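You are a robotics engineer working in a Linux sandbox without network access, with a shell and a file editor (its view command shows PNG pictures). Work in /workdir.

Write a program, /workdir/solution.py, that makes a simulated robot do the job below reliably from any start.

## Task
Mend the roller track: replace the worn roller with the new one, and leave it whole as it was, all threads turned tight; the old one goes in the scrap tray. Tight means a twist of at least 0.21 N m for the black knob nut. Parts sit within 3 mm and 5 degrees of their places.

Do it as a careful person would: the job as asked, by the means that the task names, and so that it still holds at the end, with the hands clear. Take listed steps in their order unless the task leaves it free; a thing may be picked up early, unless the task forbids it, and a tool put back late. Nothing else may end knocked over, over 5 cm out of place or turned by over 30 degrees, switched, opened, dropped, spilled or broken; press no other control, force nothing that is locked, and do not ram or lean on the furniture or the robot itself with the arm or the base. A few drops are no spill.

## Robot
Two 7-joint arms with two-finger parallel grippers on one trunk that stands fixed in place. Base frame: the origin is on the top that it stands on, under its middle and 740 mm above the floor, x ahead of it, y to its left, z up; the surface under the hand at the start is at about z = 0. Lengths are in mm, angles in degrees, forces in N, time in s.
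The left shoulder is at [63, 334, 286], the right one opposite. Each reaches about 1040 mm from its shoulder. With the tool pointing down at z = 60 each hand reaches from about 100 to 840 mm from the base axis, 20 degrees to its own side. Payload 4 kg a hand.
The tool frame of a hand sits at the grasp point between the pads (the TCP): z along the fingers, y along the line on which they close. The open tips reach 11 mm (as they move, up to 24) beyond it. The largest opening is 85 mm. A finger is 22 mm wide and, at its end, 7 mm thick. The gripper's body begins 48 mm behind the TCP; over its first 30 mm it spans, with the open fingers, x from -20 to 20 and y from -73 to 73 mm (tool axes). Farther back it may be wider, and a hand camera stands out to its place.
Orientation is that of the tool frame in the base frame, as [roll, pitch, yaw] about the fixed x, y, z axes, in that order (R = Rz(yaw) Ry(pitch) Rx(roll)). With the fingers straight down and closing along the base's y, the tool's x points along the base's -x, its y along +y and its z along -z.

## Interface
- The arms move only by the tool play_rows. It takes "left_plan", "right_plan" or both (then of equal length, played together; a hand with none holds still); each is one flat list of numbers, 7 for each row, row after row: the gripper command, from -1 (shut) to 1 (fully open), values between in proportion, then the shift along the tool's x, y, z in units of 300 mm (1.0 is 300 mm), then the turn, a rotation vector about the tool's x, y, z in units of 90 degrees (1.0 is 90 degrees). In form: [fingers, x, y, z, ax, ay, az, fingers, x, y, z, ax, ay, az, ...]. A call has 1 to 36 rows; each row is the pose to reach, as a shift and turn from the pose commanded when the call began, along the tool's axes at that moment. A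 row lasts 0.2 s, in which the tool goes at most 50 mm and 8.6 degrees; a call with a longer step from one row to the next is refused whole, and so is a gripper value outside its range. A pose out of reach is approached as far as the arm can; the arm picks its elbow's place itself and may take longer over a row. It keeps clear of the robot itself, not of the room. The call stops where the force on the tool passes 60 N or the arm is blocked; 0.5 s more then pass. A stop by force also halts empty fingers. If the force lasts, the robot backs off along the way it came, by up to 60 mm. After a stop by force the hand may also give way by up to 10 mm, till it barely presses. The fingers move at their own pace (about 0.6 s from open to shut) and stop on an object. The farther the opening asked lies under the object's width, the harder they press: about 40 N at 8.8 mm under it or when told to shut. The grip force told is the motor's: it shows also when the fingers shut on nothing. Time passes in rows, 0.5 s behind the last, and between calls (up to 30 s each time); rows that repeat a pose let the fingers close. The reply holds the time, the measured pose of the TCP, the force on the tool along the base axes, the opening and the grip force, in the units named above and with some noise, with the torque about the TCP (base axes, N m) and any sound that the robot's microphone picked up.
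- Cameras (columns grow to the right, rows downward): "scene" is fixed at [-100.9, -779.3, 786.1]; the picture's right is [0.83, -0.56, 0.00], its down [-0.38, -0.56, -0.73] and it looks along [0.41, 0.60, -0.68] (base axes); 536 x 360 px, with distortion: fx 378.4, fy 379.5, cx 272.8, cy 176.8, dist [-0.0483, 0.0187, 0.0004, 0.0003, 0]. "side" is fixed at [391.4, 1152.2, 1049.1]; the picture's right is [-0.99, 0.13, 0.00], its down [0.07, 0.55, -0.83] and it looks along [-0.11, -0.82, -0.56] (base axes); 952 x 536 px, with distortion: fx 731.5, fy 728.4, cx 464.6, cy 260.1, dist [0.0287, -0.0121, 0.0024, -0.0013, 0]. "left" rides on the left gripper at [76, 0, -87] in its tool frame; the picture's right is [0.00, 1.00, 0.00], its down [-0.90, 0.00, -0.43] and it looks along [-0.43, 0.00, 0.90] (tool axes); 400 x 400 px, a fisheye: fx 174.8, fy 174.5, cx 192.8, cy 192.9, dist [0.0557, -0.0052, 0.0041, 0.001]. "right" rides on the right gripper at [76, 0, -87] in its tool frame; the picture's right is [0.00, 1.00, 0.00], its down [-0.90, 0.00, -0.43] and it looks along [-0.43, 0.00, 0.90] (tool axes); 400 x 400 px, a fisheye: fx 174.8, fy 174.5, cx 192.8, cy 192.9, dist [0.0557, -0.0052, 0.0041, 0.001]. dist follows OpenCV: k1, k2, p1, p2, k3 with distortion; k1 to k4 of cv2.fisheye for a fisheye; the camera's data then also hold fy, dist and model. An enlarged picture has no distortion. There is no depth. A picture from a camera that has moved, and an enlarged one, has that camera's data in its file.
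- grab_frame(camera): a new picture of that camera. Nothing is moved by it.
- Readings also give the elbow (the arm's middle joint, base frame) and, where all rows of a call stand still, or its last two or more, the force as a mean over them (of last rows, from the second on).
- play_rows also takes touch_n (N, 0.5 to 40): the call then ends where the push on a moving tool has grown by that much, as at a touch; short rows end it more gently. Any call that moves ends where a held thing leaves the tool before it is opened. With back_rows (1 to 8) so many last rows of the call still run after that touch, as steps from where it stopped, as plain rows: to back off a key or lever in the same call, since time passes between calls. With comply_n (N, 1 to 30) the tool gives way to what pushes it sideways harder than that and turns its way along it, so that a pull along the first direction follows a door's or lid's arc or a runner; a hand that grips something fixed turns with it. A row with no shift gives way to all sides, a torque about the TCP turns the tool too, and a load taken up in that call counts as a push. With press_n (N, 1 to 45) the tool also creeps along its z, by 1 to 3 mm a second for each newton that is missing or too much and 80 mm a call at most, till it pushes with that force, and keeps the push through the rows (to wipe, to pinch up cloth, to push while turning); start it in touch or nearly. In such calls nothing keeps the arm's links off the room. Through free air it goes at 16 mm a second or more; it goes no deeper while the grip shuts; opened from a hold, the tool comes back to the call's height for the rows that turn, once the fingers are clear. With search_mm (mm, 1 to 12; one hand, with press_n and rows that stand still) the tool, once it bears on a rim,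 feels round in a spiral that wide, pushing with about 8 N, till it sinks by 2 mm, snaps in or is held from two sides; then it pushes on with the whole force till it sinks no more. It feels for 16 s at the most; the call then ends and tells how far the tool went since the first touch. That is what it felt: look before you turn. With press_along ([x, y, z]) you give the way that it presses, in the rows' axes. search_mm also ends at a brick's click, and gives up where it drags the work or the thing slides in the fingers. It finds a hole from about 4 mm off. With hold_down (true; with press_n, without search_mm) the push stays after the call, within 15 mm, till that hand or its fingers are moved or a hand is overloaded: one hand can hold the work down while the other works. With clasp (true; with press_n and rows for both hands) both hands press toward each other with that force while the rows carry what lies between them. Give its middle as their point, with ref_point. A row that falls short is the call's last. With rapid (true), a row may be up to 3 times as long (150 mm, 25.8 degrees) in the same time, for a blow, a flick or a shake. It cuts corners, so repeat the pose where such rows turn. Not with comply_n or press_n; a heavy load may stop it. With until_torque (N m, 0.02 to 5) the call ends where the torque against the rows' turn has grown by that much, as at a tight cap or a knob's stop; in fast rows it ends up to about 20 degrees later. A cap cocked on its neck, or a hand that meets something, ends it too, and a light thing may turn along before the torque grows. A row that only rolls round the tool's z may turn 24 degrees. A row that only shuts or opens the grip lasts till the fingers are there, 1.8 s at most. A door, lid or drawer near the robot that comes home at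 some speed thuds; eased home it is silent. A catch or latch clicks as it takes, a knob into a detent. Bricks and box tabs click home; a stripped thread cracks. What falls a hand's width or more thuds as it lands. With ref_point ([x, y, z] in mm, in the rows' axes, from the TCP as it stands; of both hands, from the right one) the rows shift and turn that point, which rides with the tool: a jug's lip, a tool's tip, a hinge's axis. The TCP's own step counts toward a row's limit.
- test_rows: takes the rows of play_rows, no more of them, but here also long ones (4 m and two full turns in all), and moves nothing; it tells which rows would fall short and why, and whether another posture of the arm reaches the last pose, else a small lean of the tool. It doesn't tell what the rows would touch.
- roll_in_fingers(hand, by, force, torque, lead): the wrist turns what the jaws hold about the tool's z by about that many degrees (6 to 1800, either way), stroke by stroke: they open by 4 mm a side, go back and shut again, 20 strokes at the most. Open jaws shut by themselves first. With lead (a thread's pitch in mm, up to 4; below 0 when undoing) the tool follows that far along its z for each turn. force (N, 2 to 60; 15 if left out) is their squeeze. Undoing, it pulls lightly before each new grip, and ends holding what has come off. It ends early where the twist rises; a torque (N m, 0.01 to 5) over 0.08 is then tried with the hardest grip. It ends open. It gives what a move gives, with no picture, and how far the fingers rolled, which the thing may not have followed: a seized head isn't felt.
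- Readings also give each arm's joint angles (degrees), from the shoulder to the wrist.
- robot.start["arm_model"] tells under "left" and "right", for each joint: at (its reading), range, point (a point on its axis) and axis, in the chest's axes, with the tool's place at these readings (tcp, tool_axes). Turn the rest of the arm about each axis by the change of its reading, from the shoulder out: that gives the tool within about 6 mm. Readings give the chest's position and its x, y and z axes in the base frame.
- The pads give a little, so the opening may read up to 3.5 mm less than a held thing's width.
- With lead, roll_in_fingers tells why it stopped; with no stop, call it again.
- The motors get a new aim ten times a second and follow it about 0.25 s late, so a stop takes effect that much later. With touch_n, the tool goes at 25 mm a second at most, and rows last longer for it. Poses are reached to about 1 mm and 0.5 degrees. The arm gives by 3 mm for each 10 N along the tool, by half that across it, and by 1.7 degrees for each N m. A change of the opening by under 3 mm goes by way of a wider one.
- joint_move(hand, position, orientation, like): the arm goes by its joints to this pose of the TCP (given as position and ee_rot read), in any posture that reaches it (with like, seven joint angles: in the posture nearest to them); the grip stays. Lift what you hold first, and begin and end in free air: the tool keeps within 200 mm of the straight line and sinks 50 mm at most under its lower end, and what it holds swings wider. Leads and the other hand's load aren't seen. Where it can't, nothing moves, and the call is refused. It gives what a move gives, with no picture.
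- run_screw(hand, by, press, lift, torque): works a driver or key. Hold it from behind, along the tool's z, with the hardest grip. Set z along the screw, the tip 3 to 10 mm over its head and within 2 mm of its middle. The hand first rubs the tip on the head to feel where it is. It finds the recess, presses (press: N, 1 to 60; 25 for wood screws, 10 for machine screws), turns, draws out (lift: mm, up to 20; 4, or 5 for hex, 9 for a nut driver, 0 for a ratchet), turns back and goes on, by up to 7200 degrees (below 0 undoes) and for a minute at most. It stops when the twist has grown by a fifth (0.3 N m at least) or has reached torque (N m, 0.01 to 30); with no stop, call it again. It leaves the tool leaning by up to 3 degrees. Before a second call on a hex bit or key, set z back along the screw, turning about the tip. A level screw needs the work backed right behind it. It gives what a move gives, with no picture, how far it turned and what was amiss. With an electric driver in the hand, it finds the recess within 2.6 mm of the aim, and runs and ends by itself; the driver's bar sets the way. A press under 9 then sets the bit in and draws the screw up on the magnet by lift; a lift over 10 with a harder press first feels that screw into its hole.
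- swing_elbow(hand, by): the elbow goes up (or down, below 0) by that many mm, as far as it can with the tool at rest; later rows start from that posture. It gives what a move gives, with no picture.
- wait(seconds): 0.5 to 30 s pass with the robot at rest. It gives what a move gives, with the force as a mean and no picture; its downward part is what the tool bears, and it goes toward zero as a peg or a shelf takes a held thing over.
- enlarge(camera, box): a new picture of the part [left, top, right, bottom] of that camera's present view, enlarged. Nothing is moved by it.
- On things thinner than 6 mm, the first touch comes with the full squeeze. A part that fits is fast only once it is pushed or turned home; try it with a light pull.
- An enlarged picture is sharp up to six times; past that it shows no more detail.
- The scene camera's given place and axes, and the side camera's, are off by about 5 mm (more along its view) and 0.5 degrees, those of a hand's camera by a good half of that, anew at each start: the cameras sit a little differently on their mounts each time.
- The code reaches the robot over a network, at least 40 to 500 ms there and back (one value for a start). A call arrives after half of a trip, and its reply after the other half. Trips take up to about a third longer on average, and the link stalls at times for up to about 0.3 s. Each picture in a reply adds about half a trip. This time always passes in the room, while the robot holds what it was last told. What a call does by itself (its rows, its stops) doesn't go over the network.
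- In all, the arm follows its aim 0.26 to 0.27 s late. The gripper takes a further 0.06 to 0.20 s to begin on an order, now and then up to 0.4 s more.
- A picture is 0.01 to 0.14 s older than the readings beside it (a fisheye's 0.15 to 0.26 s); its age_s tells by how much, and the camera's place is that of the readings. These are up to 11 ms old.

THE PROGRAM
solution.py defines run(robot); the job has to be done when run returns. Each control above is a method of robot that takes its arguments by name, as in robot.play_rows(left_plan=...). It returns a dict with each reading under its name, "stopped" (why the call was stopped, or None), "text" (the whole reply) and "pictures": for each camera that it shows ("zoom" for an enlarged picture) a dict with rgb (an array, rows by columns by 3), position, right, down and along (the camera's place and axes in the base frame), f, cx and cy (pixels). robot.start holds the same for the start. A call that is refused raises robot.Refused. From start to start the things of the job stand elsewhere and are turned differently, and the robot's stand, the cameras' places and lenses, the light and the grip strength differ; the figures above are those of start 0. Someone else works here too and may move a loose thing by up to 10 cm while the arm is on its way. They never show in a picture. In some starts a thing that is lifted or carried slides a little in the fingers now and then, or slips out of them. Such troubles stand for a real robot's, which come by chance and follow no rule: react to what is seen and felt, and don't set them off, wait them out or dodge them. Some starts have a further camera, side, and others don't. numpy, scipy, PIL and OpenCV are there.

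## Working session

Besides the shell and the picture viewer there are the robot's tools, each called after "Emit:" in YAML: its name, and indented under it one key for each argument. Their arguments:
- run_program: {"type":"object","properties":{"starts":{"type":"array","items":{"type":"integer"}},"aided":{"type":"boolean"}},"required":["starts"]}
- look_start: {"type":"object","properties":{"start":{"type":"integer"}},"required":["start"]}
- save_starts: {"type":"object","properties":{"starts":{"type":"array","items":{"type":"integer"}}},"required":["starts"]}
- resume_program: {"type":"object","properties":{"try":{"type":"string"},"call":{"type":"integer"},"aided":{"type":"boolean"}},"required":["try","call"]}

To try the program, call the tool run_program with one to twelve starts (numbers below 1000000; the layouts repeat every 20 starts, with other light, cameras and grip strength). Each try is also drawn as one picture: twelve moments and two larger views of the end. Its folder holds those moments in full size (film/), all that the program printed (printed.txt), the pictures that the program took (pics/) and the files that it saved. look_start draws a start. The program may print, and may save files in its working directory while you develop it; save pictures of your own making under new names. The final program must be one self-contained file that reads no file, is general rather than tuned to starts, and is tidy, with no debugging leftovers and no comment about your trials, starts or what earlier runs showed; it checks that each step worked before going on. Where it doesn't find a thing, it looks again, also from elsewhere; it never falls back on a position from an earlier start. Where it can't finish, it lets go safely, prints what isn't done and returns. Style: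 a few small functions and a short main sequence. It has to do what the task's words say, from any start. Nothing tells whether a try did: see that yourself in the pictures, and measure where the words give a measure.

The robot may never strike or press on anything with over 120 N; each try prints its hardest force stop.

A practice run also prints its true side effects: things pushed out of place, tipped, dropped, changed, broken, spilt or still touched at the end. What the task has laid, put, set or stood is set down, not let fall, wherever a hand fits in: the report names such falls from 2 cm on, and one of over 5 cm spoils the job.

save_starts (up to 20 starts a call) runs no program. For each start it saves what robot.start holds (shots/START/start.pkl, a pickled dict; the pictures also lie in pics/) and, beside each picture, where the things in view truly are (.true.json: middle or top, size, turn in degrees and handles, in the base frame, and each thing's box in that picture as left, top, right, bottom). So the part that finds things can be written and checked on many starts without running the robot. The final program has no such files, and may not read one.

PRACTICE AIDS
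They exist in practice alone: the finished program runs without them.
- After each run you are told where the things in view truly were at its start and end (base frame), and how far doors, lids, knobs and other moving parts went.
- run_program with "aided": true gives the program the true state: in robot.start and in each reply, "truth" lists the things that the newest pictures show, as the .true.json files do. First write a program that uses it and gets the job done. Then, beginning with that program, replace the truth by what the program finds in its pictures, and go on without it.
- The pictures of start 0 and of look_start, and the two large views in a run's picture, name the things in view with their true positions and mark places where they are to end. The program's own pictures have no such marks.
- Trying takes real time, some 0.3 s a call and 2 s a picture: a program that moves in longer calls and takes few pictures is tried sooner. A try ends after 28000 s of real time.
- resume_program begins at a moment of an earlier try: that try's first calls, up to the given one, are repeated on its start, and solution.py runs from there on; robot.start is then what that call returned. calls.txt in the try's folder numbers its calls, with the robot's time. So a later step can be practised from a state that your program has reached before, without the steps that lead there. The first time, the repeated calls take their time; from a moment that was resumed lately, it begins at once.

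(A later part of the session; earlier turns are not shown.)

```bash
cd /workdir; for s in 19 2 3 13 14 7 12 4 0; do echo "=== $s"; sed 's/  */ /g' runs/015_start$s/printed.txt | tail -22 | cut -c1-260; done | head -150
```

```text
=== 19
 sign) @ DOWN)
 ~~~~~~~~~~~~^^^^^^^^^^^^^^^^^^^^^^^^^^^^^^^^^^^^^^^^^^^^^^^^^
 File "solution.py", line 412, in unfold
 self.reading = self.robot.joint_move(
 ~~~~~~~~~~~~~~~~~~~~~^
 hand=self.side, position=pose[:3, 3].tolist(),
 ^^^^^^^^^^^^^^^^^^^^^^^^^^^^^^^^^^^^^^^^^^^^^^
 orientation=Rotation.from_matrix(pose[:3, :3]).as_euler("xyz", degrees=True).tolist(),
 ^^^^^^^^^^^^^^^^^^^^^^^^^^^^^^^^^^^^^^^^^^^^^^^^^^^^^^^^^^^^^^^^^^^^^^^^^^^^^^^^^^^^^^
 like=[sign * outward, 10, 0, 95, 0, 75, sign * (heading - outward)])
 ^^^^^^^^^^^^^^^^^^^^^^^^^^^^^^^^^^^^^^^^^^^^^^^^^^^^^^^^^^^^^^^^^^^^
 ~~~~~~~~~~~~^^
Refused: it found no way there; nothing moved

 FAILED
=== 2
 bench.unscrew(knob)
 ~~~~~~~~~~~~~^^^^^^
 File "solution.py", line 850, in g
 out = f(self, *a, **k)
 File "solution.py", line 701, in unscrew
 self.survey()
 ~~~~~~~~~~~^^
 File "solution.py", line 850, in g
 out = f(self, *a, **k)
 File "solution.py", line 529, in survey
 views = self.views_from(viewpoints)
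 File "solution.py", line 517, in views_from
 self.travel(pose)
 ~~~~~~~~~~~^^^^^^
 File "solution.py", line 505, in travel
 self.arm.glide(self.route(start, goal) or self.arm.way(start, *high, goal))
 ~~~~~~~~~~~~~~^^^^^^^^^^^^^^^^^^^^^^^^^^^^^^^^^^^^^^^^^^^^^^^^^^^^^^^^^^^^^
 File "solution.py", line 377, in glide
 raise Unfinished("the arm did not get where it was sent")
<run_path>.Unfinished: the arm did not get where it was sent

 FAILED
=== 3
Traceback (most recent call last):
 File "solution.py", line 875, in run
 try: _run(robot)
 ~~~~^^^^^^^
 File "solution.py", line 807, in run
 bench.set_aside(rail)
 ~~~~~~~~~~~~~~~^^^^^^
 File "solution.py", line 850, in g
 out = f(self, *a, **k)
 File "solution.py", line 697, in set_aside
 self.bring(part, self.free_spots)
 ~~~~~~~~~~^^^^^^^^^^^^^^^^^^^^^^^
 File "solution.py", line 688, in bring
 source, hold, target = self.choose(part, places, holds_for(part.kind))
 ~~~~~~~~~~~^^^^^^^^^^^^^^^^^^^^^^^^^^^^^^^^^^^^
 File "solution.py", line 850, in g
 out = f(self, *a, **k)
 File "solution.py", line 596, in choose
 raise Unfinished(f"there is no way to move the {part.name}")
<run_path>.Unfinished: there is no way to move the far rail

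 FAILED
=== 13
 514.9 f 3 ['press_n', 'search_mm', 'press_along'] [ 243.2 -485.4 57.2 0.7 15. 0.3] lag [-0.1 1.3 0.2] F [-2.2, 13.4, 7.8] Tz -0.69 gap 27.5 
 514.9 lower new roller True
^^^^^^^^^^^^^^^^^^^^^^^^^^^^^^
 File "solution.py", line 689, in bring
 if self.pick_up(part, source, hold) and self.deliver(part, hold, target, snug):
 ~~~~~~~~~~~~^^^^^^^^^^^^^^^^^^^^^^^^^^
 File "solution.py", line 850, in g
 out = f(self, *a, **k)
 File "solution.py", line 669, in deliver
 self.let_go()
 ~~~~~~~~~~~^^
 File "solution.py", line 628, in let_go
 self.arm.move(raised(self.arm.aim, max(125 - self.arm.aim[2, 3], 30)), step=20)
 ~~~~~~~~~~~~~^^^^^^^^^^^^^^^^^^^^^^^^^^^^^^^^^^^^^^^^^^^^^^^^^^^^^^^^^^^^^^^^^^
 File "solution.py", line 382, in move
 self.glide(self.way(self.aim, goal, step=step))
 ~~~~~~~~~~^^^^^^^^^^^^^^^^^^^^^^^^^^^^^^^^^^^^^
 File "solution.py", line 377, in glide
 raise Unfinished("the arm did not get where it was sent")
<run_path>.Unfinished: the arm did not get where it was sent

 FAILED
=== 14
 401.6 lift far rail True
 401.6 pick_up far rail True
ide(rail)
 ~~~~~~~~~~~~~~~^^^^^^
 File "solution.py", line 850, in g
 out = f(self, *a, **k)
 File "solution.py", line 697, in set_aside
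 self.bring(part, self.free_spots)
 ~~~~~~~~~~^^^^^^^^^^^^^^^^^^^^^^^
 File "solution.py", line 689, in bring
 if self.pick_up(part, source, hold) and self.deliver(part, hold, target, snug):
 ~~~~~~~~~~~~^^^^^^^^^^^^^^^^^^^^^^^^^^
 File "solution.py", line 850, in g
 out = f(self, *a, **k)
 File "solution.py", line 659, in deliver
 arm.glide(self.route(arm.aim, goal, balls(part.kind, hold)) or arm.way(arm.aim, goal, step=25))
 ~~~~~~~~~^^^^^^^^^^^^^^^^^^^^^^^^^^^^^^^^^^^^^^^^^^^^^^^^^^^^^^^^^^^^^^^^^^^^^^^^^^^^^^^^^^^^^^
 File "solution.py", line 377, in glide
 raise Unfinished("the arm did not get where it was sent")
<run_path>.Unfinished: the arm did not get where it was sent

 FAILED
=== 7
 709.0 f 1 ['until_torque'] [ 308.1 -209.6 87. -107.1 0.1 -0.1] lag [-0.6 -0.2 1. ] F [3.2, 1.7, -0.4] Tz 0.0 gap 26.8 
 711.3 twist -0.04
 712.1 f 1 ['until_torque'] [ 308. -210.3 87.1 -112. 0.2 -0. ] lag [-0.5 0.5 0.9] F [2.5, 0.7, -0.7] Tz 0.24 gap 25.9 
 714.5 twist 0.07
on.py", line 850, in g
 out = f(self, *a, **k)
 File "solution.py", line 764, in screw_on
 arm.follow([arm.aim, *sweep(start, centre, -steps(angle, 0, 8.4 if lean else 23.5))], [OPEN] * 99)
 ~~~~~~~~~~^^^^^^^^^^^^^^^^^^^^^^^^^^^^^^^^^^^^^^^^^^^^^^^^^^^^^^^^^^^^^^^^^^^^^^^^^^^^^^^^^^^^^^^^
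 File "solution.py", line 829, in _f
 ok = _follow(self, poses, openings, **o); r = self.reading; n = self.side
 File "solution.py", line 365, in follow
 self.reading = self.robot.play_rows(**self.plan(poses[k:k + 36], openings[k:]), **options)
 ~~~~~~~~~~~~~~~~~~~~^^^^^^^^^^^^^^^^^^^^^^^^^^^^^^^^^^^^^^^^^^^^^^^^^^^^^^^
 ~~~~~~~~~~~~^^
Refused: row 2 steps farther than a row can; nothing moved

 FAILED
=== 12
 845.1 f 1 ['until_torque'] [ 358.6 -259.1 86.8 -119.1 -0.3 0.1] lag [-0.8 -0.9 1.2] F [0.0, -1.0, 0.5] Tz -0.1 gap 26.8 stopped in row 1 (right hand): the torque grew by the amount 
 847.8 twist 0.29
 848.9 f 1 ['until_torque'] [ 358.6 -259.2 86.8 -124. 0.3 0. ] lag [-0.8 -0.8 1.2] F [2.3, 0.9, 0.6] Tz 0.5 gap 27.6 
 851.5 twist 0.21
on.py", line 850, in g
 out = f(self, *a, **k)
 File "solution.py", line 764, in screw_on
 arm.follow([arm.aim, *sweep(start, centre, -steps(angle, 0, 8.4 if lean else 23.5))], [OPEN] * 99)
 ~~~~~~~~~~^^^^^^^^^^^^^^^^^^^^^^^^^^^^^^^^^^^^^^^^^^^^^^^^^^^^^^^^^^^^^^^^^^^^^^^^^^^^^^^^^^^^^^^^
 File "solution.py", line 829, in _f
 ok = _follow(self, poses, openings, **o); r = self.reading; n = self.side
 File "solution.py", line 365, in follow
 self.reading = self.robot.play_rows(**self.plan(poses[k:k + 36], openings[k:]), **options)
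 ~~~~~~~~~~~~~~~~~~~~^^^^^^^^^^^^^^^^^^^^^^^^^^^^^^^^^^^^^^^^^^^^^^^^^^^^^^^
```

```bash
cd /workdir; wc runs/015_start*/printed.txt; sed 's/  */ /g' runs/015_start1/printed.txt | cut -c1-230 | head -120
```

```text
   261   4721  29345 runs/015_start0/printed.txt
   335   6497  38676 runs/015_start1/printed.txt
   234   4114  25963 runs/015_start12/printed.txt
    97   1416  11092 runs/015_start13/printed.txt
    79   1394  10446 runs/015_start14/printed.txt
   392   7067  41987 runs/015_start18/printed.txt
    19     62   3408 runs/015_start19/printed.txt
    60    681   6614 runs/015_start2/printed.txt
    65    739   6936 runs/015_start3/printed.txt
   417   7624  45208 runs/015_start4/printed.txt
   159   2720  18314 runs/015_start7/printed.txt
   288   5634  33976 runs/015_start9/printed.txt
  2406  42669 271965 total
 41.1 fit v004 track guess [ 288. -264. 54. -92. 0. 0.] -> [ 289.9 -260.2 54. -89.7 0. 0. ] sup 0.78 None [0.92, 3.77, 0.53, -0.07, -0.06, -0.05]
 41.1 > survey 
 53.6 fit v007 roller guess [364. 40. 19.6 32. 0. 0. ] -> [363.3 24.1 27.7 32.6 0.6 0. ] sup 0.95 ('TRUE', [364.0, 23.0, 28.0], -58.0, 90) 
 53.6 search [363.3 24.1 27.7 32.6 0.6 0. ]
 53.6 > survey 
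 64.8 fit v010 scrap tray guess [ 300. -552. 33. 0. 0. 0.] -> [ 302. -559.8 33. -0. 0. 0. ] sup 0.59 ('TRUE', [300.0, -560.0, 18.0], -90.0, 0) 
 64.8 search [ 302. -559.8 33. -0. 0. 0. ]
 64.8 > unscrew near knob
 64.8 > survey 
 75.4 strokes near knob (15, 60)
 75.4 choose near knob pick [ 224.4 -258.1 90. 45.3 15. -0. ] place [222.5 -29.5 28. 45.3 15. -0. ] target [220. -32. 7.5 -89.7 0. 0. ]
 84.9 f 7 ['touch_n'] [ 224.9 -262.6 89.9 -36.8 15. 0. ] lag [-0.2 -0.1 0.1] F [0.3, -0.1, 0.4] Tz 0.0 gap 38.4 
 236.8 f 4 ['touch_n'] [ 222. -257. 119.6 83.2 15. 0.1] lag [ 0.3 -0.1 0.6] F [0.4, 0.3, -0.2] Tz -0.02 gap 27.6 
 236.8 lift near knob True
 239.9 fit v014 black knob nut guess [219.1 -31.5 100.9 -89.6 -0.1 0.1] -> [219.1 -33.6 108.9 -89.5 38.5 0.1] sup 0.45 ('TRUE', [219.0, -32.0, 102.0], -126.0, 0) 
 249.4 f 33 ['touch_n'] [221.8 -30.3 27.3 45. 15. -0.1] lag [ 0.7 0.8 -4.3] F [-0.9, 0.3, 0.5] Tz -0.02 gap 27.6 stopped in row 33 (right hand): the force on the tool change 
 249.4 lower near knob True
 253.4 deliver near knob True
 253.4 > set_aside near rail
 253.4 > survey 
 263.9 choose near rail pick [ 221.9 -254.9 75.9 90.3 25. -0. ] place [148. 45.7 29.9 90.3 25. -0. ] target [148. 40. 8. -89.7 0. 0. ]
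 274.5 f 10 ['touch_n'] [ 221.7 -254.3 74.5 90.5 25.3 0.1] lag [ 0.2 -0.6 1.4] F [-0.6, 0.1, -0.7] Tz -0.02 gap 38.2 
 276.0 fit v018 guide rail guess [ 222. -260.4 52.8 -89.6 0.2 -0. ] -> [ 222.2 -259.2 54.6 -89.8 -0. -0. ] sup 0.97 ('TRUE', [222.0, -260.0, 54.0], -90.0, 0) 
 279.6 f 10 ['touch_n'] [ 221.8 -254.7 121.4 90.4 24.9 -0. ] lag [ 0.1 -0.2 0.5] F [0.3, 1.0, -0.4] Tz -0.02 gap 17.8 
 279.6 lift near rail True
 279.6 pick_up near rail True
 283.3 fit v019 guide rail guess [146.9 39.8 98.5 -89.6 0.1 0. ] -> [146.9 41. 99.5 -89.6 -0.1 0. ] sup 0.97 ('TRUE', [147.0, 40.0, 100.0], -90.0, 0) 
 293.0 f 33 ['touch_n'] [149.1 46. 28.8 90.4 24.9 -0. ] lag [-1.1 -0.3 -3.9] F [-0.1, 0.7, -0.8] Tz 0.0 gap 17.8 stopped in row 33 (right hand): the force on the tool change 
 293.0 lower near rail True
 296.5 deliver near rail True
 296.5 > unscrew far knob
 296.5 > survey 
 308.0 strokes far knob (0, 140)
 308.0 choose far knob pick [ 357.9 -259.9 88. 0.3 0. -0. ] place [244. 52. 26. 0.3 0. -0. ] target [244. 52. 7.5 -89.7 0. 0. ]
 317.6 f 7 ['touch_n'] [ 357.8 -260.3 89.1 -126.7 -0.2 0.1] lag [ 0.1 0.4 -1.1] F [0.4, -0.4, -0.3] Tz 0.01 gap 38.0 
 390.0 f 4 ['touch_n'] [ 356.5 -259.5 119.1 152.9 -0.3 0. ] lag [ 1.4 -0.4 -1.2] F [0.4, 0.0, 0.5] Tz -0.01 gap 25.6 
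 390.0 lift far knob True
 395.7 fit v023 black knob nut guess [245.7 52.5 100.4 -90. -0.1 0. ] -> [245.7 44.3 109.1 -90. -0.6 0. ] sup 0.42 ('TRUE', [245.0, 52.0, 100.0], 158.0, 0) 
 405.3 f 33 ['touch_n'] [242.6 52.5 26.3 0. 0. -0.1] lag [ 1.4 -0.5 -5.3] F [-0.1, 0.8, 0.5] Tz 0.0 gap 25.6 stopped in row 33 (right hand): the force on the tool change 
 405.3 lower far knob True
 408.8 deliver far knob True
 408.8 > set_aside far rail
 408.8 > survey 
 420.1 choose far rail pick [ 357.9 -259.9 73.5 -89.7 0. -0. ] place [ 160. -668. 27.5 -89.7 0. -0. ] target [ 160. -668. 8. -89.7 0. 0. ]
 429.2 f 10 ['touch_n'] [ 358.8 -259.4 74.4 -89.4 -0.1 0. ] lag [-0.9 -0.5 -0.9] F [-0.2, -0.5, 0.3] Tz -0.02 gap 37.6 
 430.5 fit v027 guide rail guess [ 358.6 -259.6 54.8 -89.5 -0.1 -0.1] -> [ 358.4 -259.5 54.7 -89.8 -0.2 -0.1] sup 0.71 ('TRUE', [359.0, -260.0, 54.0], -90.0, 0) 
 434.1 f 10 ['touch_n'] [ 358.7 -260.4 119.2 -89.6 -0.1 -0. ] lag [-0.8 0.5 0.3] F [-0.2, 0.5, -1.1] Tz 0.01 gap 17.8 
 434.1 lift far rail True
 434.1 pick_up far rail True
 439.0 fit v028 guide rail guess [ 162.7 -665.9 100.7 -89.6 -0.1 -0.1] -> [ 162.5 -665.9 100.9 -89.6 0.3 -0.1] sup 0.62 ('TRUE', [163.0, -666.0, 100.0], -90.0, 0) 
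 448.5 f 33 ['touch_n'] [ 161.5 -669.2 28.3 -89.6 -0.2 -0.1] lag [-1.5 1.2 -5.8] F [-0.4, 0.0, 0.7] Tz -0.06 gap 17.8 stopped in row 33 (right hand): the force on the tool change 
 448.5 lower far rail True
 451.9 deliver far rail True
 451.9 > scrap worn roller
 451.9 choose worn roller pick [ 293.1 -335.2 53.3 0.3 12. -0. ] place [ 304.8 -559.8 35.3 -0. 12. -0. ] target [ 302. -559.8 18. -0. 0. 0. ]
 459.9 f 13 ['touch_n'] [ 292.1 -335. 53.9 0.2 12.1 0.3] lag [ 1. -0.2 -0.6] F [0.7, 0.6, 0.7] Tz 0.01 gap 38.0 
 461.3 fit v029 worn roller guess [ 289.4 -335.1 36.7 0.1 0.1 -0.2] -> [ 305.4 -336.2 70.9 0.1 -19.6 -0.2] sup 0.16 ('TRUE', [290.0, -335.0, 36.0], -90.0, 90) 
 465.5 f 13 ['touch_n'] [ 292. -335.6 118.4 0.1 12.1 -0.2] lag [ 1.1 0.4 -1.1] F [0.0, -0.5, -1.1] Tz 0.01 gap 28.1 
 465.5 lift worn roller True
 465.5 pick_up worn roller True
 468.6 fit v030 worn roller guess [ 301.1 -561.4 100.9 0.1 0.1 -0.2] -> [ 300.9 -561.6 100.1 0.2 -0.7 -0.2] sup 0.71 ('TRUE', [302.0, -561.0, 100.0], -90.0, 90) 
 477.5 f 30 ['touch_n'] [ 304.6 -559.6 35.9 0.1 12.1 -0.2] lag [ 0.2 -0.2 -5.6] F [0.3, 0.1, -0.5] Tz -0.02 gap 28.1 stopped in row 30 (right hand): the force on the tool change 
 477.5 lower worn roller True
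 480.9 deliver worn roller True
 480.9 > put_back new roller
 480.9 choose new roller pick [365.8 25.7 44.9 32.6 12.6 0. ] place [ 293.1 -335.2 53.3 0.3 12. -0. ] target [ 290.3 -335.2 36. 0.3 0. 0. ]
 486.9 fit v031 roller guess [363.3 24.1 27.7 32.6 0.6 0. ] -> [362.7 22.5 27.7 32.4 0.6 0. ] sup 0.96 ('TRUE', [364.0, 23.0, 28.0], -58.0, 90) 
 492.6 f 15 ['touch_n'] [366.3 24.6 44.9 32.3 12.4 -0.1] lag [-1. -0.5 0.1] F [0.8, -0.5, 0.1] Tz -0.03 gap 37.5 
 494.1 fit v032 roller guess [363.6 22.9 27.6 32.3 0.4 -0.1] -> [360.5 20.5 27.2 32.4 -1. -0.1] sup 0.81 ('TRUE', [364.0, 23.0, 28.0], -58.0, 90) 
 498.7 f 15 ['touch_n'] [366.3 23.4 117.4 32.3 12.4 -0.1] lag [-1. 0.7 -0.2] F [0.3, 0.1, -1.1] Tz -0.01 gap 27.8 
 498.7 lift new roller True
 498.7 pick_up new roller True
 502.8 fit v033 roller guess [ 289.2 -335.7 99.6 0.3 -0.1 -0.3] -> [ 288.4 -335.9 100.2 0.3 -1. -0.3] sup 0.85 ('TRUE', [289.0, -336.0, 100.0], -90.0, 90) 
 510.4 f 23 ['touch_n'] [ 293.1 -335.3 53.2 0.3 12. 0.2] lag [-0. 0.1 -4.9] F [1.1, -1.0, 0.1] Tz 0.01 gap 27.8 stopped in row 23 (right hand): the force on the tool change 
 510.4 lower new roller True
 514.1 deliver new roller True
 514.1 fit v034 roller guess [ 290.3 -335.2 36. 0.3 0. 0. ] -> [ 288.1 -335.5 36. 0.5 0. 0. ] sup 0.95 ('TRUE', [290.0, -335.0, 36.0], -90.0, 90) 
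 514.1 > put_back far rail
 514.1 choose far rail pick [ 160. -668. 27.5 -89.7 0. -0. ] place [ 357.9 -259.9 73.5 -89.7 0. -0. ] target [ 357.9 -259.9 54. -89.7 0. 0. ]
 519.4 fit v035 guide rail guess [ 160. -668. 8. -89.7 0. 0. ] -> [ 161.3 -669.4 8. -89.5 0. 0. ] sup 1.00 ('TRUE', [161.0, -669.0, 8.0], -90.0, 0) 
 526.1 f 19 ['touch_n'] [ 161.2 -669.4 28.6 -89.7 -0.1 -0.1] lag [ 0.1 -0. -1.1] F [-0.8, -0.6, -0.6] Tz 0.0 gap 37.6 
 527.5 fit v036 guide rail guess [ 161.3 -669.4 9.2 -89.7 -0.1 -0.1] -> [ 160.9 -669.6 9. -89.5 0.1 -0.1] sup 0.68 ('TRUE', [161.0, -669.0, 8.0], -90.0, 0) 
 532.9 f 19 ['touch_n'] [ 161. -669. 120.3 -89.7 -0.1 -0.1] lag [ 0.3 -0.4 -0.8] F [-0.3, 0.6, -0.8] Tz 0.0 gap 17.8 
 532.9 lift far rail True
 532.9 pick_up far rail True
 537.6 fit v037 guide rail guess [ 357.4 -259.5 98.8 -89.7 -0.1 -0.1] -> [ 357.3 -259.6 98.7 -89.5 0.3 -0.1] sup 0.67 ('TRUE', [357.0, -259.0, 98.0], -90.0, 0) 
 543.9 f 17 ['touch_n'] [ 358.3 -259.6 74.6 -89.7 -0.2 -0.1] lag [-0.4 -0.3 -6.1] F [0.3, -0.3, -0.9] Tz -0.01 gap 17.8 stopped in row 17 (right hand): the force on the tool change 
 543.9 lower far rail True
 546.8 deliver far rail True
 546.8 fit v038 guide rail guess [ 357.9 -259.9 54. -89.7 0. 0. ] -> [ 358.3 -259.4 54. -89.6 0. 0. ] sup 1.00 ('TRUE', [358.0, -259.0, 54.0], -90.0, 0) 
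 546.8 > screw_on far knob
 546.8 choose far knob pick [244. 52. 26. 45.3 0. -0. ] place [ 357.9 -259.9 94. 45.3 0. -0. ] target [ 357.9 -259.9 75.5 -89.7 0. 0. ]
 552.8 fit v039 black knob nut guess [244. 52. 7.5 -89.7 0. 0. ] -> [240.2 50.6 7.5 -89.7 0. 0. ] sup 0.61 ('TRUE', [243.0, 52.0, 8.0], 158.0, 0) 
 559.4 f 19 ['touch_n'] [240.2 50.9 26.4 45.3 0.1 -0. ] lag [-0. -0.3 -0.4] F [0.5, 0.1, -0.9] Tz 0.04 gap 38.0 
 565.8 f 19 ['touch_n'] [240.2 51.2 119.1 45.3 0. -0. ] lag [-0. -0.6 -0.6] F [-0.3, 0.1, -0.1] Tz 0.01 gap 25.4 
 565.8 lift far knob True
 565.8 pick_up far knob True
 569.7 fit v040 black knob nut guess [ 356. -260.5 98.3 -89.7 0.2 0.1] -> [ 356. -253.1 110.3 -89.7 1.3 0.1] sup 0.21 ('TRUE', [358.0, -258.0, 99.0], 158.0, 0) 
 574.1 f 10 ['touch_n'] [ 357.6 -260.5 101.9 45.3 -0.3 0.2] lag [ 0.3 0.6 -12.9] F [0.2, 0.1, -0.5] Tz 0.01 gap 25.4 stopped in row 7 (right hand): the force on the tool changed 
 580.4 f 3 ['press_n', 'search_mm', 'press_along'] [ 355.7 -262.2 93.7 45.3 -0.6 -0. ] lag [1.9 1.7 8.2] F [1.0, -0.7, 1.3] Tz -0.01 gap 25.4 stopped in row 3 (right hand): it sank and bears again, or i 
 580.4 lower far knob True
 583.2 deliver far knob True
 583.2 strokes far knob (0, 140)
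 590.1 f 6 ['touch_n'] [ 357.2 -259.4 93.1 153.5 0.1 -0.1] lag [ 0.7 -0.5 0.4] F [-0.3, 0.2, -0.2] Tz -0.01 gap 38.8 
 595.7 f 12 ['until_torque'] [ 357.7 -260.4 92.5 -127.2 -0.3 0.2] lag [0.2 0.5 1. ] F [-1.8, -5.1, -0.4] Tz 0.0 gap 27.7 
 602.5 f 1 ['touch_n'] [ 357.8 -260.4 92.3 153.1 0. -0.1] lag [0.1 0.5 0.4] F [0.2, -0.3, -0.7] Tz -0.03 gap 38.6 
 608.2 f 12 ['until_torque'] [ 357.6 -260.1 91.7 -127.1 -0.1 0.2] lag [0.3 0.2 1. ] F [0.5, -5.1, 0.3] Tz 0.02 gap 27.7 
 614.9 f 1 ['touch_n'] [ 358.3 -259.8 91.2 153.3 -0.2 -0.1] lag [-0.4 -0.1 0.7] F [-0.5, 0.4, 0.7] Tz 0.0 gap 38.1 
 620.9 f 12 ['until_torque'] [ 358. -260.1 90.6 -126.7 0.2 0.2] lag [-0.1 0.2 1.3] F [-0.4, -1.4, 0.2] Tz 0.02 gap 25.7 
 626.6 f 1 ['touch_n'] [ 357.8 -259.9 91.2 153.3 0. 0.3] lag [ 0.1 -0. -0. ] F [0.3, 0.9, 0.5] Tz 0.01 gap 38.2 
 632.6 f 12 ['until_torque'] [ 357.7 -260.6 90.1 -127.2 0.1 0.1] lag [0.2 0.7 1.1] F [0.3, -4.1, 0.3] Tz 0.04 gap 26.1 
 638.8 f 1 ['touch_n'] [ 357.2 -258.6 89.9 153.4 0. 0.2] lag [ 0.7 -1.3 0.5] F [-0.1, 0.0, -0.1] Tz 0.02 gap 38.8 
 644.3 f 12 ['until_torque'] [ 357.2 -261.1 89.4 -127. 0.2 0.1] lag [0.7 1.2 1. ] F [-2.8, -4.8, 0.6] Tz 0.04 gap 26.0 
 650.8 f 1 ['touch_n'] [ 358.6 -259.8 89.5 153.3 0. 0.2] lag [-0.7 -0.1 0.1] F [0.5, -0.2, 0.2] Tz -0.01 gap 37.5 
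 656.5 f 12 ['until_torque'] [ 357.6 -260.3 88.1 -127.2 0.1 0.2] lag [0.3 0.4 1.5] F [-1.2, -4.9, -0.1] Tz 0.04 gap 25.3 
 663.1 f 1 ['touch_n'] [ 358. -259.4 88.2 153.3 0.1 0. ] lag [-0.1 -0.5 0.6] F [-0.2, -0.3, -0.2] Tz 0.0 gap 38.3 
 675.6 f 47 ['until_torque'] [ 357.9 -260.1 87.6 -126.8 -0.2 0.1] lag [0. 0.2 1.2] F [2.4, -0.2, 0.2] Tz -0.02 gap 27.2 
 681.8 f 1 ['touch_n'] [ 357.8 -260.4 88.3 153.1 -0.1 0.2] lag [ 0.1 0.5 -0.3] F [0.1, -0.1, 0.8] Tz -0.01 gap 37.6 
 695.4 f 47 ['until_torque'] [ 358.4 -259.9 87.1 -118.3 0.1 0.1] lag [-0.5 -0. 0.9] F [-0.6, 0.9, -0.8] Tz -0.28 gap 25.5 stopped in row 11 (right hand): the torque grew by the amoun 
 696.6 f 1 ['until_torque'] [ 358.4 -259.9 87.1 -119.7 0.1 0.1] lag [-0.5 -0. 0.9] F [0.3, 0.5, 0.3] Tz -0.27 gap 25.5 stopped in row 1 (right hand): the torque grew by the amount 
```

```bash
cd /workdir; sed 's/  */ /g' runs/015_start1/printed.txt | cut -c1-150 | sed -n '121,335p' | sed "s/\['until_torque'\]/UT/; s/stopped in row.*/STOP/" | awk '{ if ($2=="twist") printf(" tw %s", $3); else if ($4=="UT") {n=split($0,a,"Tz"); split($0,b,"]"); m=split(b[1],c," "); printf("\n%s n=%s head %s Tz%s", $1,$3,c[m-2],a[2])} else printf("\n%s",$0)}' | head -150
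```

```text
 tw -0.13
700.5 n=1 head -121.1 Tz -0.2 gap 25.5 STOP tw 0.07
 709.6 f 1 ['touch_n'] [ 357.5 -260. 88.7 153.6 -0.2 0. ] lag [ 0.4 0.1 -0.7] F [-0.9, -0.3, -0.2] Tz -0.01 gap 37.7 
712.4 n=1 head 149.2 Tz -0.13 gap 25.5 STOP tw -0.10
716.4 n=1 head 147.8 Tz -0.2 gap 25.5 STOP tw -0.02
720.3 n=1 head 146.4 Tz -0.19 gap 25.5 STOP tw 0.04
724.3 n=1 head 145. Tz -0.35 gap 25.5 STOP tw -0.04
728.2 n=1 head 143.7 Tz -0.28 gap 25.5 STOP tw 0.00
732.1 n=1 head 142.4 Tz -0.42 gap 25.5 STOP tw -0.12
736.1 n=1 head 141.5 Tz -0.38 gap 25.8 STOP tw -0.01
740.1 n=1 head 140.3 Tz -0.38 gap 25.6 STOP tw -0.03
744.1 n=1 head 139.1 Tz -0.3 gap 25.7 STOP tw -0.03
748.2 n=1 head 138. Tz -0.41 gap 25.4 STOP tw 0.01
752.1 n=1 head 136.3 Tz -0.33 gap 25.5 STOP tw 0.10
756.2 n=1 head 135.4 Tz -0.41 gap 25.5 STOP tw -0.07
760.2 n=1 head 134.6 Tz -0.27 gap 25.4 STOP tw -0.27
764.0 n=1 head 133.4 Tz -0.35 gap 25.4 STOP tw -0.23
768.0 n=1 head 132.2 Tz -0.24 gap 25.5 STOP tw 0.02
772.0 n=1 head 131.3 Tz -0.32 gap 25.5 STOP tw -0.24
775.9 n=1 head 130.7 Tz -0.35 gap 25.5 STOP tw -0.14
779.9 n=1 head 129.9 Tz -0.42 gap 25.6 STOP tw -0.11
783.8 n=1 head 129. Tz -0.38 gap 25.6 STOP tw -0.30
787.8 n=1 head 127.9 Tz -0.15 gap 25.9 STOP tw 0.03
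791.7 n=1 head 127. Tz -0.07 gap 25.9 STOP tw -0.04
795.6 n=1 head 125.6 Tz -0.4 gap 25.9 STOP tw -0.16
799.7 n=1 head 124.6 Tz -0.29 gap 25.9 STOP tw -0.26
803.6 n=1 head 123.9 Tz -0.33 gap 25.9 STOP tw -0.00
807.6 n=1 head 123.2 Tz -0.2 gap 25.9 STOP tw -0.20
811.5 n=1 head 122.2 Tz -0.17 gap 25.9 STOP tw -0.08
815.5 n=1 head 121.4 Tz -0.32 gap 25.9 STOP tw -0.09
819.4 n=1 head 120.9 Tz -0.34 gap 25.9 STOP tw -0.10
823.3 n=1 head 120.2 Tz -0.29 gap 25.9 STOP tw -0.03
827.1 n=1 head 119.7 Tz -0.22 gap 25.9 STOP tw -0.04
831.0 n=1 head 119.2 Tz -0.26 gap 26.1 STOP tw 0.00
834.9 n=1 head 119. Tz -0.27 gap 25.6 STOP tw -0.22
838.9 n=1 head 118. Tz -0.15 gap 26.1 STOP tw 0.20
842.9 n=1 head 117.4 Tz -0.04 gap 26.0 STOP tw -0.04
847.0 n=1 head 113.5 Tz 0.19 gap 26.0 STOP tw 0.31
851.0 n=1 head 112.8 Tz 0.1 gap 26.0 STOP tw 0.35 tw 0.24
860.4 n=1 head 112.7 Tz -0.11 gap 26.0 STOP tw 0.20
864.4 n=1 head 112.5 Tz 0.07 gap 26.0 STOP tw 0.12
868.3 n=1 head 112.3 Tz -0.02 gap 26.0 STOP tw 0.24
872.1 n=1 head 107.9 Tz 0.68 gap 26.6  tw 0.35 tw 0.30
 883.1 > put_back near rail
 883.1 choose near rail pick [148. 45.7 29.9 90.3 25. -0. ] place [ 221.9 -254.9 75.9 90.3 25. -0. ] target [ 221.9 -260.6 54. -89.7 0. 0. ]
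 887.6 fit v041 guide rail guess [148. 40. 8. -89.7 0. 0. ] -> [148.7 40.8 8. -89.5 0. 0. ] sup 1.00 ('TRUE', [149.0, 41.0, 8.0], -90.0, 0) 
 894.2 f 19 ['touch_n'] [148.6 45.7 29.1 90.4 25.1 0.2] lag [0.1 0.8 0.8] F [-0.5, -0.1, -0.1] Tz 0.01 gap 38.6 
 895.7 fit v042 guide rail guess [148.8 40.1 7.5 -89.2 -0. -0.1] -> [149. 40.7 8.5 -89.4 0.1 -0.1] sup 0.99 ('TRUE', [149.0, 41.0, 8.0], -90.0, 0) 
 901.0 f 19 ['touch_n'] [148.8 46.2 122.5 90.9 25.1 0.2] lag [-0.1 0.3 -0.6] F [-0.9, 0.5, -0.8] Tz 0.01 gap 18.2 
 901.0 lift near rail True
 901.0 pick_up near rail True
 904.7 fit v043 guide rail guess [ 220.6 -261.6 100. -89.6 -0. 0.1] -> [ 220.6 -261.2 100.4 -89.6 -0.1 0.1] sup 0.97 ('TRUE', [221.0, -261.0, 100.0], 
 911.0 f 17 ['touch_n'] [ 222.4 -253.9 75.2 90.2 25. -0.1] lag [-0.5 -1. -4.3] F [-1.3, -0.9, 0.7] Tz -0.23 gap 18.2 STOP
 911.0 lower near rail True
 914.0 deliver near rail True
 914.0 fit v044 guide rail guess [ 221.9 -260.6 54. -89.7 0. 0. ] -> [ 222.5 -258.6 54. -89.8 0. 0. ] sup 1.00 ('TRUE', [223.0, -259.0, 54.0], -90.0, 
 914.0 > screw_on near knob
 914.0 choose near knob pick [222.5 -29.5 28. 45.3 15. -0. ] place [ 224.4 -258.1 96. 45.3 15. -0. ] target [ 221.9 -260.6 75.5 -89.7 0. 0. ]
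 918.1 fit v045 black knob nut guess [220. -32. 7.5 -89.7 0. 0. ] -> [216.4 -35.4 7.5 -89.7 0. 0. ] sup 0.53 ('TRUE', [220.0, -33.0, 8.0], -127.0, 0) 
 924.7 f 19 ['touch_n'] [218.6 -32.5 27.2 45.4 14.9 -0. ] lag [ 0.3 -0.4 0.8] F [0.3, -0.6, 0.2] Tz -0.03 gap 38.0 
 931.0 f 19 ['touch_n'] [219.1 -33.2 120.5 45.4 14.9 -0. ] lag [-0.2 0.3 0. ] F [0.2, 0.0, 0.1] Tz 0.0 gap 26.0 
 931.0 lift near knob True
 931.0 pick_up near knob True
 934.0 fit v046 black knob nut guess [ 222.2 -260.2 99.1 -89.5 -0.3 -0. ] -> [ 222.3 -265.7 98.7 -89.6 8.8 -0. ] sup 0.24 ('TRUE', [225.0, -257.0, 103
 938.7 f 10 ['touch_n'] [ 224.3 -257.3 100.2 45.4 15.2 -0.2] lag [ 0.1 -0.8 -9.2] F [-0.7, 0.3, 0.4] Tz 0.01 gap 26.0 STOP
 945.1 f 3 ['press_n', 'search_mm', 'press_along'] [ 221.9 -260. 92.2 45.3 15.1 -0.3] lag [2.4 2.7 8. ] F [0.2, -0.3, -0.6] Tz -0.02 gap 26.0 stopped 
 945.1 lower near knob True
 948.0 deliver near knob True
 948.0 strokes near knob (15, 60)
 953.0 f 6 ['touch_n'] [ 221.5 -257. 96.1 83.2 15.2 -0. ] lag [ 0.8 -0.1 -0.6] F [0.3, 0.3, 0.4] Tz -0.02 gap 38.3 
958.4 n=15 head -37.1 Tz 0.04 gap 26.1 
 963.9 f 1 ['touch_n'] [ 221.8 -256.6 95.3 83.2 14.9 0.2] lag [ 0.5 -0.5 -0.1] F [-0.2, -0.3, -0.3] Tz -0.03 gap 37.9 
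969.4 n=15 head -36.8 Tz -0.04 gap 27.5 
 974.8 f 1 ['touch_n'] [ 221.2 -256.7 95. 83.2 14.9 0.1] lag [ 1.1 -0.4 -0.1] F [0.2, -0.3, -0.4] Tz 0.0 gap 38.3 
980.2 n=15 head -36.8 Tz -0.03 gap 27.8 
 985.7 f 1 ['touch_n'] [ 221.6 -256.3 93.5 83.3 14.9 0.3] lag [ 0.7 -0.8 1. ] F [0.2, -1.3, -0.3] Tz 0.01 gap 38.5 
991.9 n=15 head -37. Tz -0.03 gap 25.9 
 998.6 f 1 ['touch_n'] [ 221.9 -256.5 94.2 83.2 15. -0. ] lag [ 0.4 -0.6 0. ] F [-0.1, -0.5, 0.5] Tz 0.0 gap 38.0 
1004.1 n=15 head -37.1 Tz -0.01 gap 27.8 
1010.0 f 1 ['touch_n'] [ 222. -257.4 93.7 83. 15. 0.2] lag [0.3 0.3 0.2] F [0.4, 0.2, -1.0] Tz 0.01 gap 38.4 
1015.4 n=15 head -36.7 Tz -0.02 gap 27.4 
1020.8 f 1 ['touch_n'] [ 221.5 -256.8 93.3 83.2 15. 0.3] lag [ 0.8 -0.3 0.2] F [0.5, -0.9, 0.5] Tz -0.02 gap 38.4 
1026.0 n=15 head -37. Tz -0.01 gap 26.0 
1032.1 f 1 ['touch_n'] [ 222. -256.3 93.1 83.2 15. -0. ] lag [ 0.3 -0.8 0.1] F [0.2, -0.3, -0.4] Tz 0.0 gap 38.1 
1037.2 n=15 head -37.1 Tz 0.01 gap 27.7 
1043.2 f 1 ['touch_n'] [ 221.5 -257. 92.7 83. 14.8 0.1] lag [ 0.8 -0.1 0.2] F [-1.1, -0.7, -0.8] Tz -0.03 gap 38.5 
1048.4 n=15 head -36.9 Tz -0.02 gap 27.6 
1053.7 f 1 ['touch_n'] [ 221.5 -257.5 92. 83.3 14.9 0.1] lag [0.8 0.4 0.5] F [-0.6, 0.2, -0.1] Tz -0.01 gap 38.3 
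1058.9 n=15 head -37.3 Tz 0.01 gap 25.7 
1064.3 f 1 ['touch_n'] [ 221.2 -257. 92.1 83.2 14.8 0.1] lag [ 1.1 -0.1 0.1] F [-0.3, 0.3, -0.2] Tz 0.01 gap 38.2 
1069.6 n=15 head -37. Tz -0.01 gap 27.6 
1075.5 f 1 ['touch_n'] [ 221.8 -257. 91.4 83.3 14.9 0.1] lag [ 0.5 -0.1 0.5] F [-0.2, -0.6, -0.4] Tz 0.02 gap 38.3 
1080.7 n=15 head -37. Tz -0.01 gap 27.8 
1086.1 f 1 ['touch_n'] [ 221.2 -256.6 90.2 83. 14.9 -0. ] lag [ 1.1 -0.5 1.3] F [0.8, -0.1, 0.0] Tz -0.04 gap 38.2 
1091.3 n=15 head -37.1 Tz 0.0 gap 26.2 
1096.6 f 1 ['touch_n'] [ 221. -257.5 90.6 83.4 15.1 0.1] lag [1.3 0.4 0.6] F [0.4, 0.2, 0.5] Tz -0.01 gap 38.0 
1101.8 n=15 head -37. Tz 0.0 gap 27.6 
1107.6 f 1 ['touch_n'] [ 221. -256.6 90.1 83.2 14.9 -0. ] lag [ 1.3 -0.5 0.8] F [0.9, 0.1, -0.8] Tz 0.01 gap 38.4 
1113.1 n=15 head -36.9 Tz 0.01 gap 27.8 
1119.1 f 1 ['touch_n'] [ 221.2 -256.8 90.3 83.1 15. 0.2] lag [ 1.1 -0.3 0.2] F [0.5, -0.1, -0.6] Tz -0.01 gap 38.3 
1124.6 n=15 head -36.7 Tz -0.01 gap 25.9 
1130.4 f 1 ['touch_n'] [ 220.6 -257. 89.8 83.1 14.9 0.2] lag [ 1.7 -0.1 0.4] F [0.4, 0.1, 0.4] Tz -0.01 gap 37.9 
1136.9 n=21 head -36.9 Tz 0.02 gap 27.7 
1142.7 f 1 ['touch_n'] [ 220.2 -256.8 89.2 83.3 14.9 0.1] lag [ 2.1 -0.3 0.8] F [-0.3, 0.7, 0.8] Tz 0.0 gap 38.5 
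1149.3 n=21 head -36.6 Tz 0.15 gap 27.4 
1155.5 f 1 ['touch_n'] [ 220.6 -257.2 88.7 83.1 15. 0.2] lag [1.7 0.1 1.3] F [0.4, 0.4, -0.9] Tz 0.01 gap 38.5 
1158.9 n=21 head 59.3 Tz -0.32 gap 26.1 STOP
1160.1 n=1 head 57.8 Tz -0.23 gap 26.1 STOP tw 0.01
1164.0 n=1 head 56.8 Tz -0.31 gap 26.1 STOP tw 0.14
1168.0 n=1 head 53.5 Tz -0.41 gap 26.1 STOP tw -0.02
1171.9 n=1 head 53.4 Tz -0.25 gap 25.9 STOP tw 0.00
1175.9 n=1 head 52.2 Tz -0.16 gap 25.5 STOP tw 0.07
1179.8 n=1 head 51.3 Tz -0.43 gap 26.3 STOP tw 0.14
1183.7 n=1 head 50.4 Tz -0.47 gap 25.3 STOP tw 0.07
1187.6 n=1 head 50.1 Tz -0.47 gap 26.3 STOP tw -0.06
1191.5 n=1 head 49.2 Tz -0.33 gap 26.3 STOP tw 0.08
1195.6 n=1 head 47.3 Tz -0.49 gap 26.3 STOP tw -0.19
1199.6 n=1 head 46.6 Tz -0.36 gap 26.3 STOP tw -0.12
1203.7 n=1 head 44.5 Tz -0.24 gap 25.3 STOP tw -0.08
1207.6 n=1 head 43.9 Tz -0.47 gap 26.1 STOP tw 0.07
1211.5 n=1 head 43.4 Tz -0.48 gap 26.1 STOP tw -0.14
1215.5 n=1 head 41.7 Tz -0.37 gap 26.1 STOP tw 0.06
1219.4 n=1 head 41. Tz -0.55 gap 26.1 STOP tw 0.03
1223.3 n=1 head 39.4 Tz -0.38 gap 26.1 STOP tw 0.16
1227.2 n=1 head 38.6 Tz -0.35 gap 26.1 STOP tw -0.21
1231.2 n=1 head 38.1 Tz -0.29 gap 26.1 STOP tw -0.37
1235.1 n=1 head 37.3 Tz -0.47 gap 26.1 STOP tw -0.09
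1239.0 n=1 head 36.3 Tz -0.42 gap 26.1 STOP tw -0.13
1242.9 n=1 head 35.7 Tz -0.47 gap 26.1 STOP tw -0.19
1246.8 n=1 head 34.8 Tz -0.32 gap 26.1 STOP tw -0.16
1250.7 n=1 head 34.5 Tz -0.49 gap 26.1 STOP tw 0.13
1254.7 n=1 head 33.9 Tz -0.18 gap 26.1 STOP tw -0.28
1258.6 n=1 head 33.5 Tz -0.1 gap 26.1 STOP tw -0.13
1262.5 n=1 head 32.7 Tz -0.14 gap 26.1 STOP tw -0.25
1266.5 n=1 head 31.3 Tz -0.3 gap 26.1 STOP tw 0.08
1270.4 n=1 head 29.8 Tz -0.23 gap 26.1 STOP tw 0.12
1274.5 n=1 head 28.6 Tz -0.1 gap 26.1 STOP tw 0.39 tw 0.05
1283.8 n=1 head 24.4 Tz 0.85 gap 26.3  tw 0.57 tw 0.31
 END
```

```bash
cd /workdir; for s in 2 3 13 14; do echo "=== $s"; sed 's/  */ /g' runs/015_start$s/printed.txt | grep -v '^ *File\|^ *[~^]' | grep -E '^ ?[0-9]+\.[0-9] |unreach' | cut -c1-330 | tail -12; done; ls runs/015_start2; tail -5 runs/015_start2/calls.txt | cut -c1-300
```

```text
=== 2
 173.4 choose near rail pick [222.5 -10.8 73.5 90.2 0. -0. ] place [208. 340. 27.5 90.2 0. -0. ] target [208. 340. 8. -89.8 0. 0. ]
 181.9 f 10 ['touch_n'] [221.9 -10.8 73.6 90.2 0.1 0. ] lag [ 0.6 0. -0.1] F [-0.5, 0.7, 0.1] Tz -0.01 gap 38.0 
 183.1 fit v018 guide rail guess [221.8 -10.6 54. -89.8 0. -0. ] -> [222.2 -10.6 54.8 -89.8 0.1 -0. ] sup 0.69 ('TRUE', [222.0, -10.0, 54.0], -90.0, 0) 
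 186.1 f 10 ['touch_n'] [222.2 -11.1 119.2 90.2 0. 0. ] lag [0.3 0.3 0.3] F [-0.8, -0.2, -0.6] Tz 0.0 gap 17.9 
 186.1 lift near rail True
 186.1 pick_up near rail True
 189.8 fit v019 guide rail guess [208.1 339.8 99.3 -89.8 -0.1 -0. ] -> [208.6 339.8 99.7 -89.7 -0.2 -0. ] sup 0.69 ('TRUE', [208.0, 341.0, 100.0], -90.0, 0) 
 198.6 f 33 ['touch_n'] [208.6 340.5 27.8 90.2 0. 0. ] lag [-0.6 -0.5 -5.3] F [-0.1, -0.9, -0.1] Tz -0.03 gap 17.9 stopped in row 33 (right hand): the force on the tool change 
 198.6 lower near rail True
 201.5 deliver near rail True
 201.5 > unscrew far knob
 201.5 > survey 
=== 3
 208.9 > survey 
 218.5 strokes far knob (0, 140)
 218.5 choose far knob pick [308.4 -60.2 88. 45. 0. -0. ] place [316. 244. 26. 45. 0. -0.] target [316. 244. 7.5 -90. 0. 0. ]
 227.5 f 7 ['touch_n'] [309. -60. 87.3 -92.6 -0.2 0.2] lag [-0.6 -0.2 0.7] F [-0.1, 0.4, -0.6] Tz -0.01 gap 37.9 
 300.2 f 4 ['touch_n'] [307.8 -60.3 118.2 187.5 0. -0. ] lag [ 0.6 0.1 -0.3] F [0.0, -0.2, -0.2] Tz -0.04 gap 25.9 
 300.2 lift far knob True
 305.2 fit v023 black knob nut guess [316. 243.3 100.3 -89.9 0. 0.1] -> [316. 235. 98.2 -90. -34.4 0.2] sup 0.34 ('TRUE', [316.0, 243.0, 101.0], -155.0, 0) 
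 314.6 f 33 ['touch_n'] [316.4 244.5 25.5 45.1 -0.1 -0.1] lag [-0.4 -0.5 -4.5] F [-0.3, -0.1, 0.4] Tz 0.0 gap 25.9 stopped in row 33 (right hand): the force on the tool change 
 314.6 lower far knob True
 317.8 deliver far knob True
 317.8 > set_aside far rail
 317.8 > survey 
=== 13
 462.3 choose new roller pick [ 115.9 -132.8 47.3 31.6 15.4 0.1] place [ 242.8 -484.7 53.3 0. 12. -0. ] target [ 240. -484.7 36. 0. 0. 0. ]
 468.7 fit v031 roller guess [ 112.6 -134.8 30.2 31.5 3.4 0.1] -> [ 109.7 -135.2 30.4 30.9 3.4 0.1] sup 0.85 ('TRUE', [112.0, -135.0, 28.0], -59.0, 90) 
 473.3 f 14 ['touch_n'] [ 113.7 -133.8 49.1 31. 15.4 0.2] lag [-0.7 0.5 -1.7] F [-0.1, -0.4, 0.7] Tz -0.03 gap 38.4 
 474.5 fit v032 roller guess [ 110.4 -135.7 32.2 31. 3.3 0.2] -> [ 107. -137.3 26. 30.7 -1.4 0.2] sup 0.85 ('TRUE', [112.0, -135.0, 28.0], -59.0, 90) 
 478.2 f 14 ['touch_n'] [ 113.3 -134.9 118.1 31. 15.4 0.2] lag [-0.3 1.6 -1. ] F [0.3, 0.2, -0.3] Tz 0.02 gap 27.5 
 478.2 lift new roller True
 478.2 pick_up new roller True
 482.8 fit v033 roller guess [ 240. -483.8 103.2 0. -0.2 -0.1] -> [ 240.8 -482.9 97.8 -0.2 -3.7 -0.1] sup 0.91 ('TRUE', [242.0, -484.0, 99.0], -90.0, 94) 
 488.9 f 24 ['touch_n'] [ 242.3 -485.3 62.6 0.1 12.3 0.2] lag [ 0.5 0.6 -14.3] F [-2.2, 0.1, -0.2] Tz 0.04 gap 27.5 stopped in row 21 (right hand): the force on the tool change 
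 497.6 f 3 ['press_n', 'search_mm', 'press_along'] [ 243.1 -484.1 57.4 -0.3 13.7 -0.5] lag [-0.8 -1.2 5.2] F [-0.7, -0.1, -0.2] Tz 0.01 gap 27.5 stopped in row 3 (right hand): it sank and bears again, or i 
 514.9 f 3 ['press_n', 'search_mm', 'press_along'] [ 243.2 -485.4 57.2 0.7 15. 0.3] lag [-0.1 1.3 0.2] F [-2.2, 13.4, 7.8] Tz -0.69 gap 27.5 
 514.9 lower new roller True
=== 14
 unreachable [ 28. -731.5 29.5 -89.9 15. -0. ] 21 right hand would fall short: row 15, 16, 17, 18, 19, 20, 21 (row 15: joint 1 at its end (1 is at the shoulder); short by 46.0 mm and 0.0 degrees; another posture of the arm reaches the last pose)
 unreachable [ 16. -731.5 29.5 -89.9 15. -0. ] 22 right hand would fall short: row 15, 16, 17, 18, 19, 20, 21, 22 (row 15: joint 1 at its end (1 is at the shoulder); short by 9.0 mm and 0.0 degrees; another posture of the arm reaches the last pose)
 unreachable [ 40. -733.7 29.9 -89.9 25. -0. ] 22 right hand would fall short: row 15, 16, 17, 18, 19, 20, 21, 22 (row 15: joint 1 at its end (1 is at the shoulder); short by 38.0 mm and 0.0 degrees; another posture of the arm reaches the last pose)
 unreachable [ 28. -733.7 29.9 -89.9 25. -0. ] 22 right hand would fall short: row 15, 16, 17, 18, 19, 20, 21, 22 (row 15: joint 1 at its end (1 is at the shoulder); short by 40.0 mm and 0.0 degrees; another posture of the arm reaches the last pose)
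 unreachable [ 16. -733.7 29.9 -89.9 25. -0. ] 23 right hand would fall short: row 15, 16, 17, 18, 19, 20, 21, 22, 23 (row 15: joint 1 at its end (1 is at the shoulder); short by 5.0 mm and 0.0 degrees; another posture of the arm reaches the last pose)
 unreachable [ 40. -735.2 29.8 -89.9 32. -0. ] 23 right hand would fall short: row 15, 16, 17, 18, 19, 20, 21, 22, 23 (row 15: joint 1 at its end (1 is at the shoulder); short by 15.0 mm and 0.0 degrees; another posture of the arm reaches the last pose)
 386.4 choose far rail pick [ 308.4 -360.1 73.5 -89.9 0. -0. ] place [ 40.1 -778. 27.5 -89.9 0. -0. ] target [ 40. -728. 8. -89.9 0. 0. ]
 397.6 f 10 ['touch_n'] [ 308.6 -360.2 73.7 -89.9 -0.1 0. ] lag [-0.2 0.1 -0.2] F [-0.4, -1.3, -0.7] Tz 0.05 gap 38.8 
 398.8 fit v027 guide rail guess [ 308.4 -310.1 53.7 -89.9 -0.1 0. ] -> [ 307.9 -310.3 56.9 -89.7 0.8 0. ] sup 0.60 ('TRUE', [308.0, -310.0, 54.0], -90.0, 0) 
 401.6 f 10 ['touch_n'] [ 308.9 -360.8 119.8 -89.9 -0.2 0. ] lag [-0.5 0.7 -0.3] F [0.1, 0.3, -1.4] Tz 0.01 gap 17.7 
 401.6 lift far rail True
 401.6 pick_up far rail True
calls.txt
film
film.png
pics
printed.txt
solution.py
v001.pkl
v002.pkl
v003.pkl
v004.pkl
v005.pkl
v006.pkl
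v007.pkl
v008.pkl
v009.pkl
v010.pkl
v011.pkl
v012.pkl
v013.pkl
v014.pkl
v015.pkl
v016.pkl
v017.pkl
v018.pkl
v019.pkl
69 191.2 s play_rows
70 198.6 s play_rows
71 199.7 s play_rows
72 201.5 s play_rows
73 203.3 s play_rows
```

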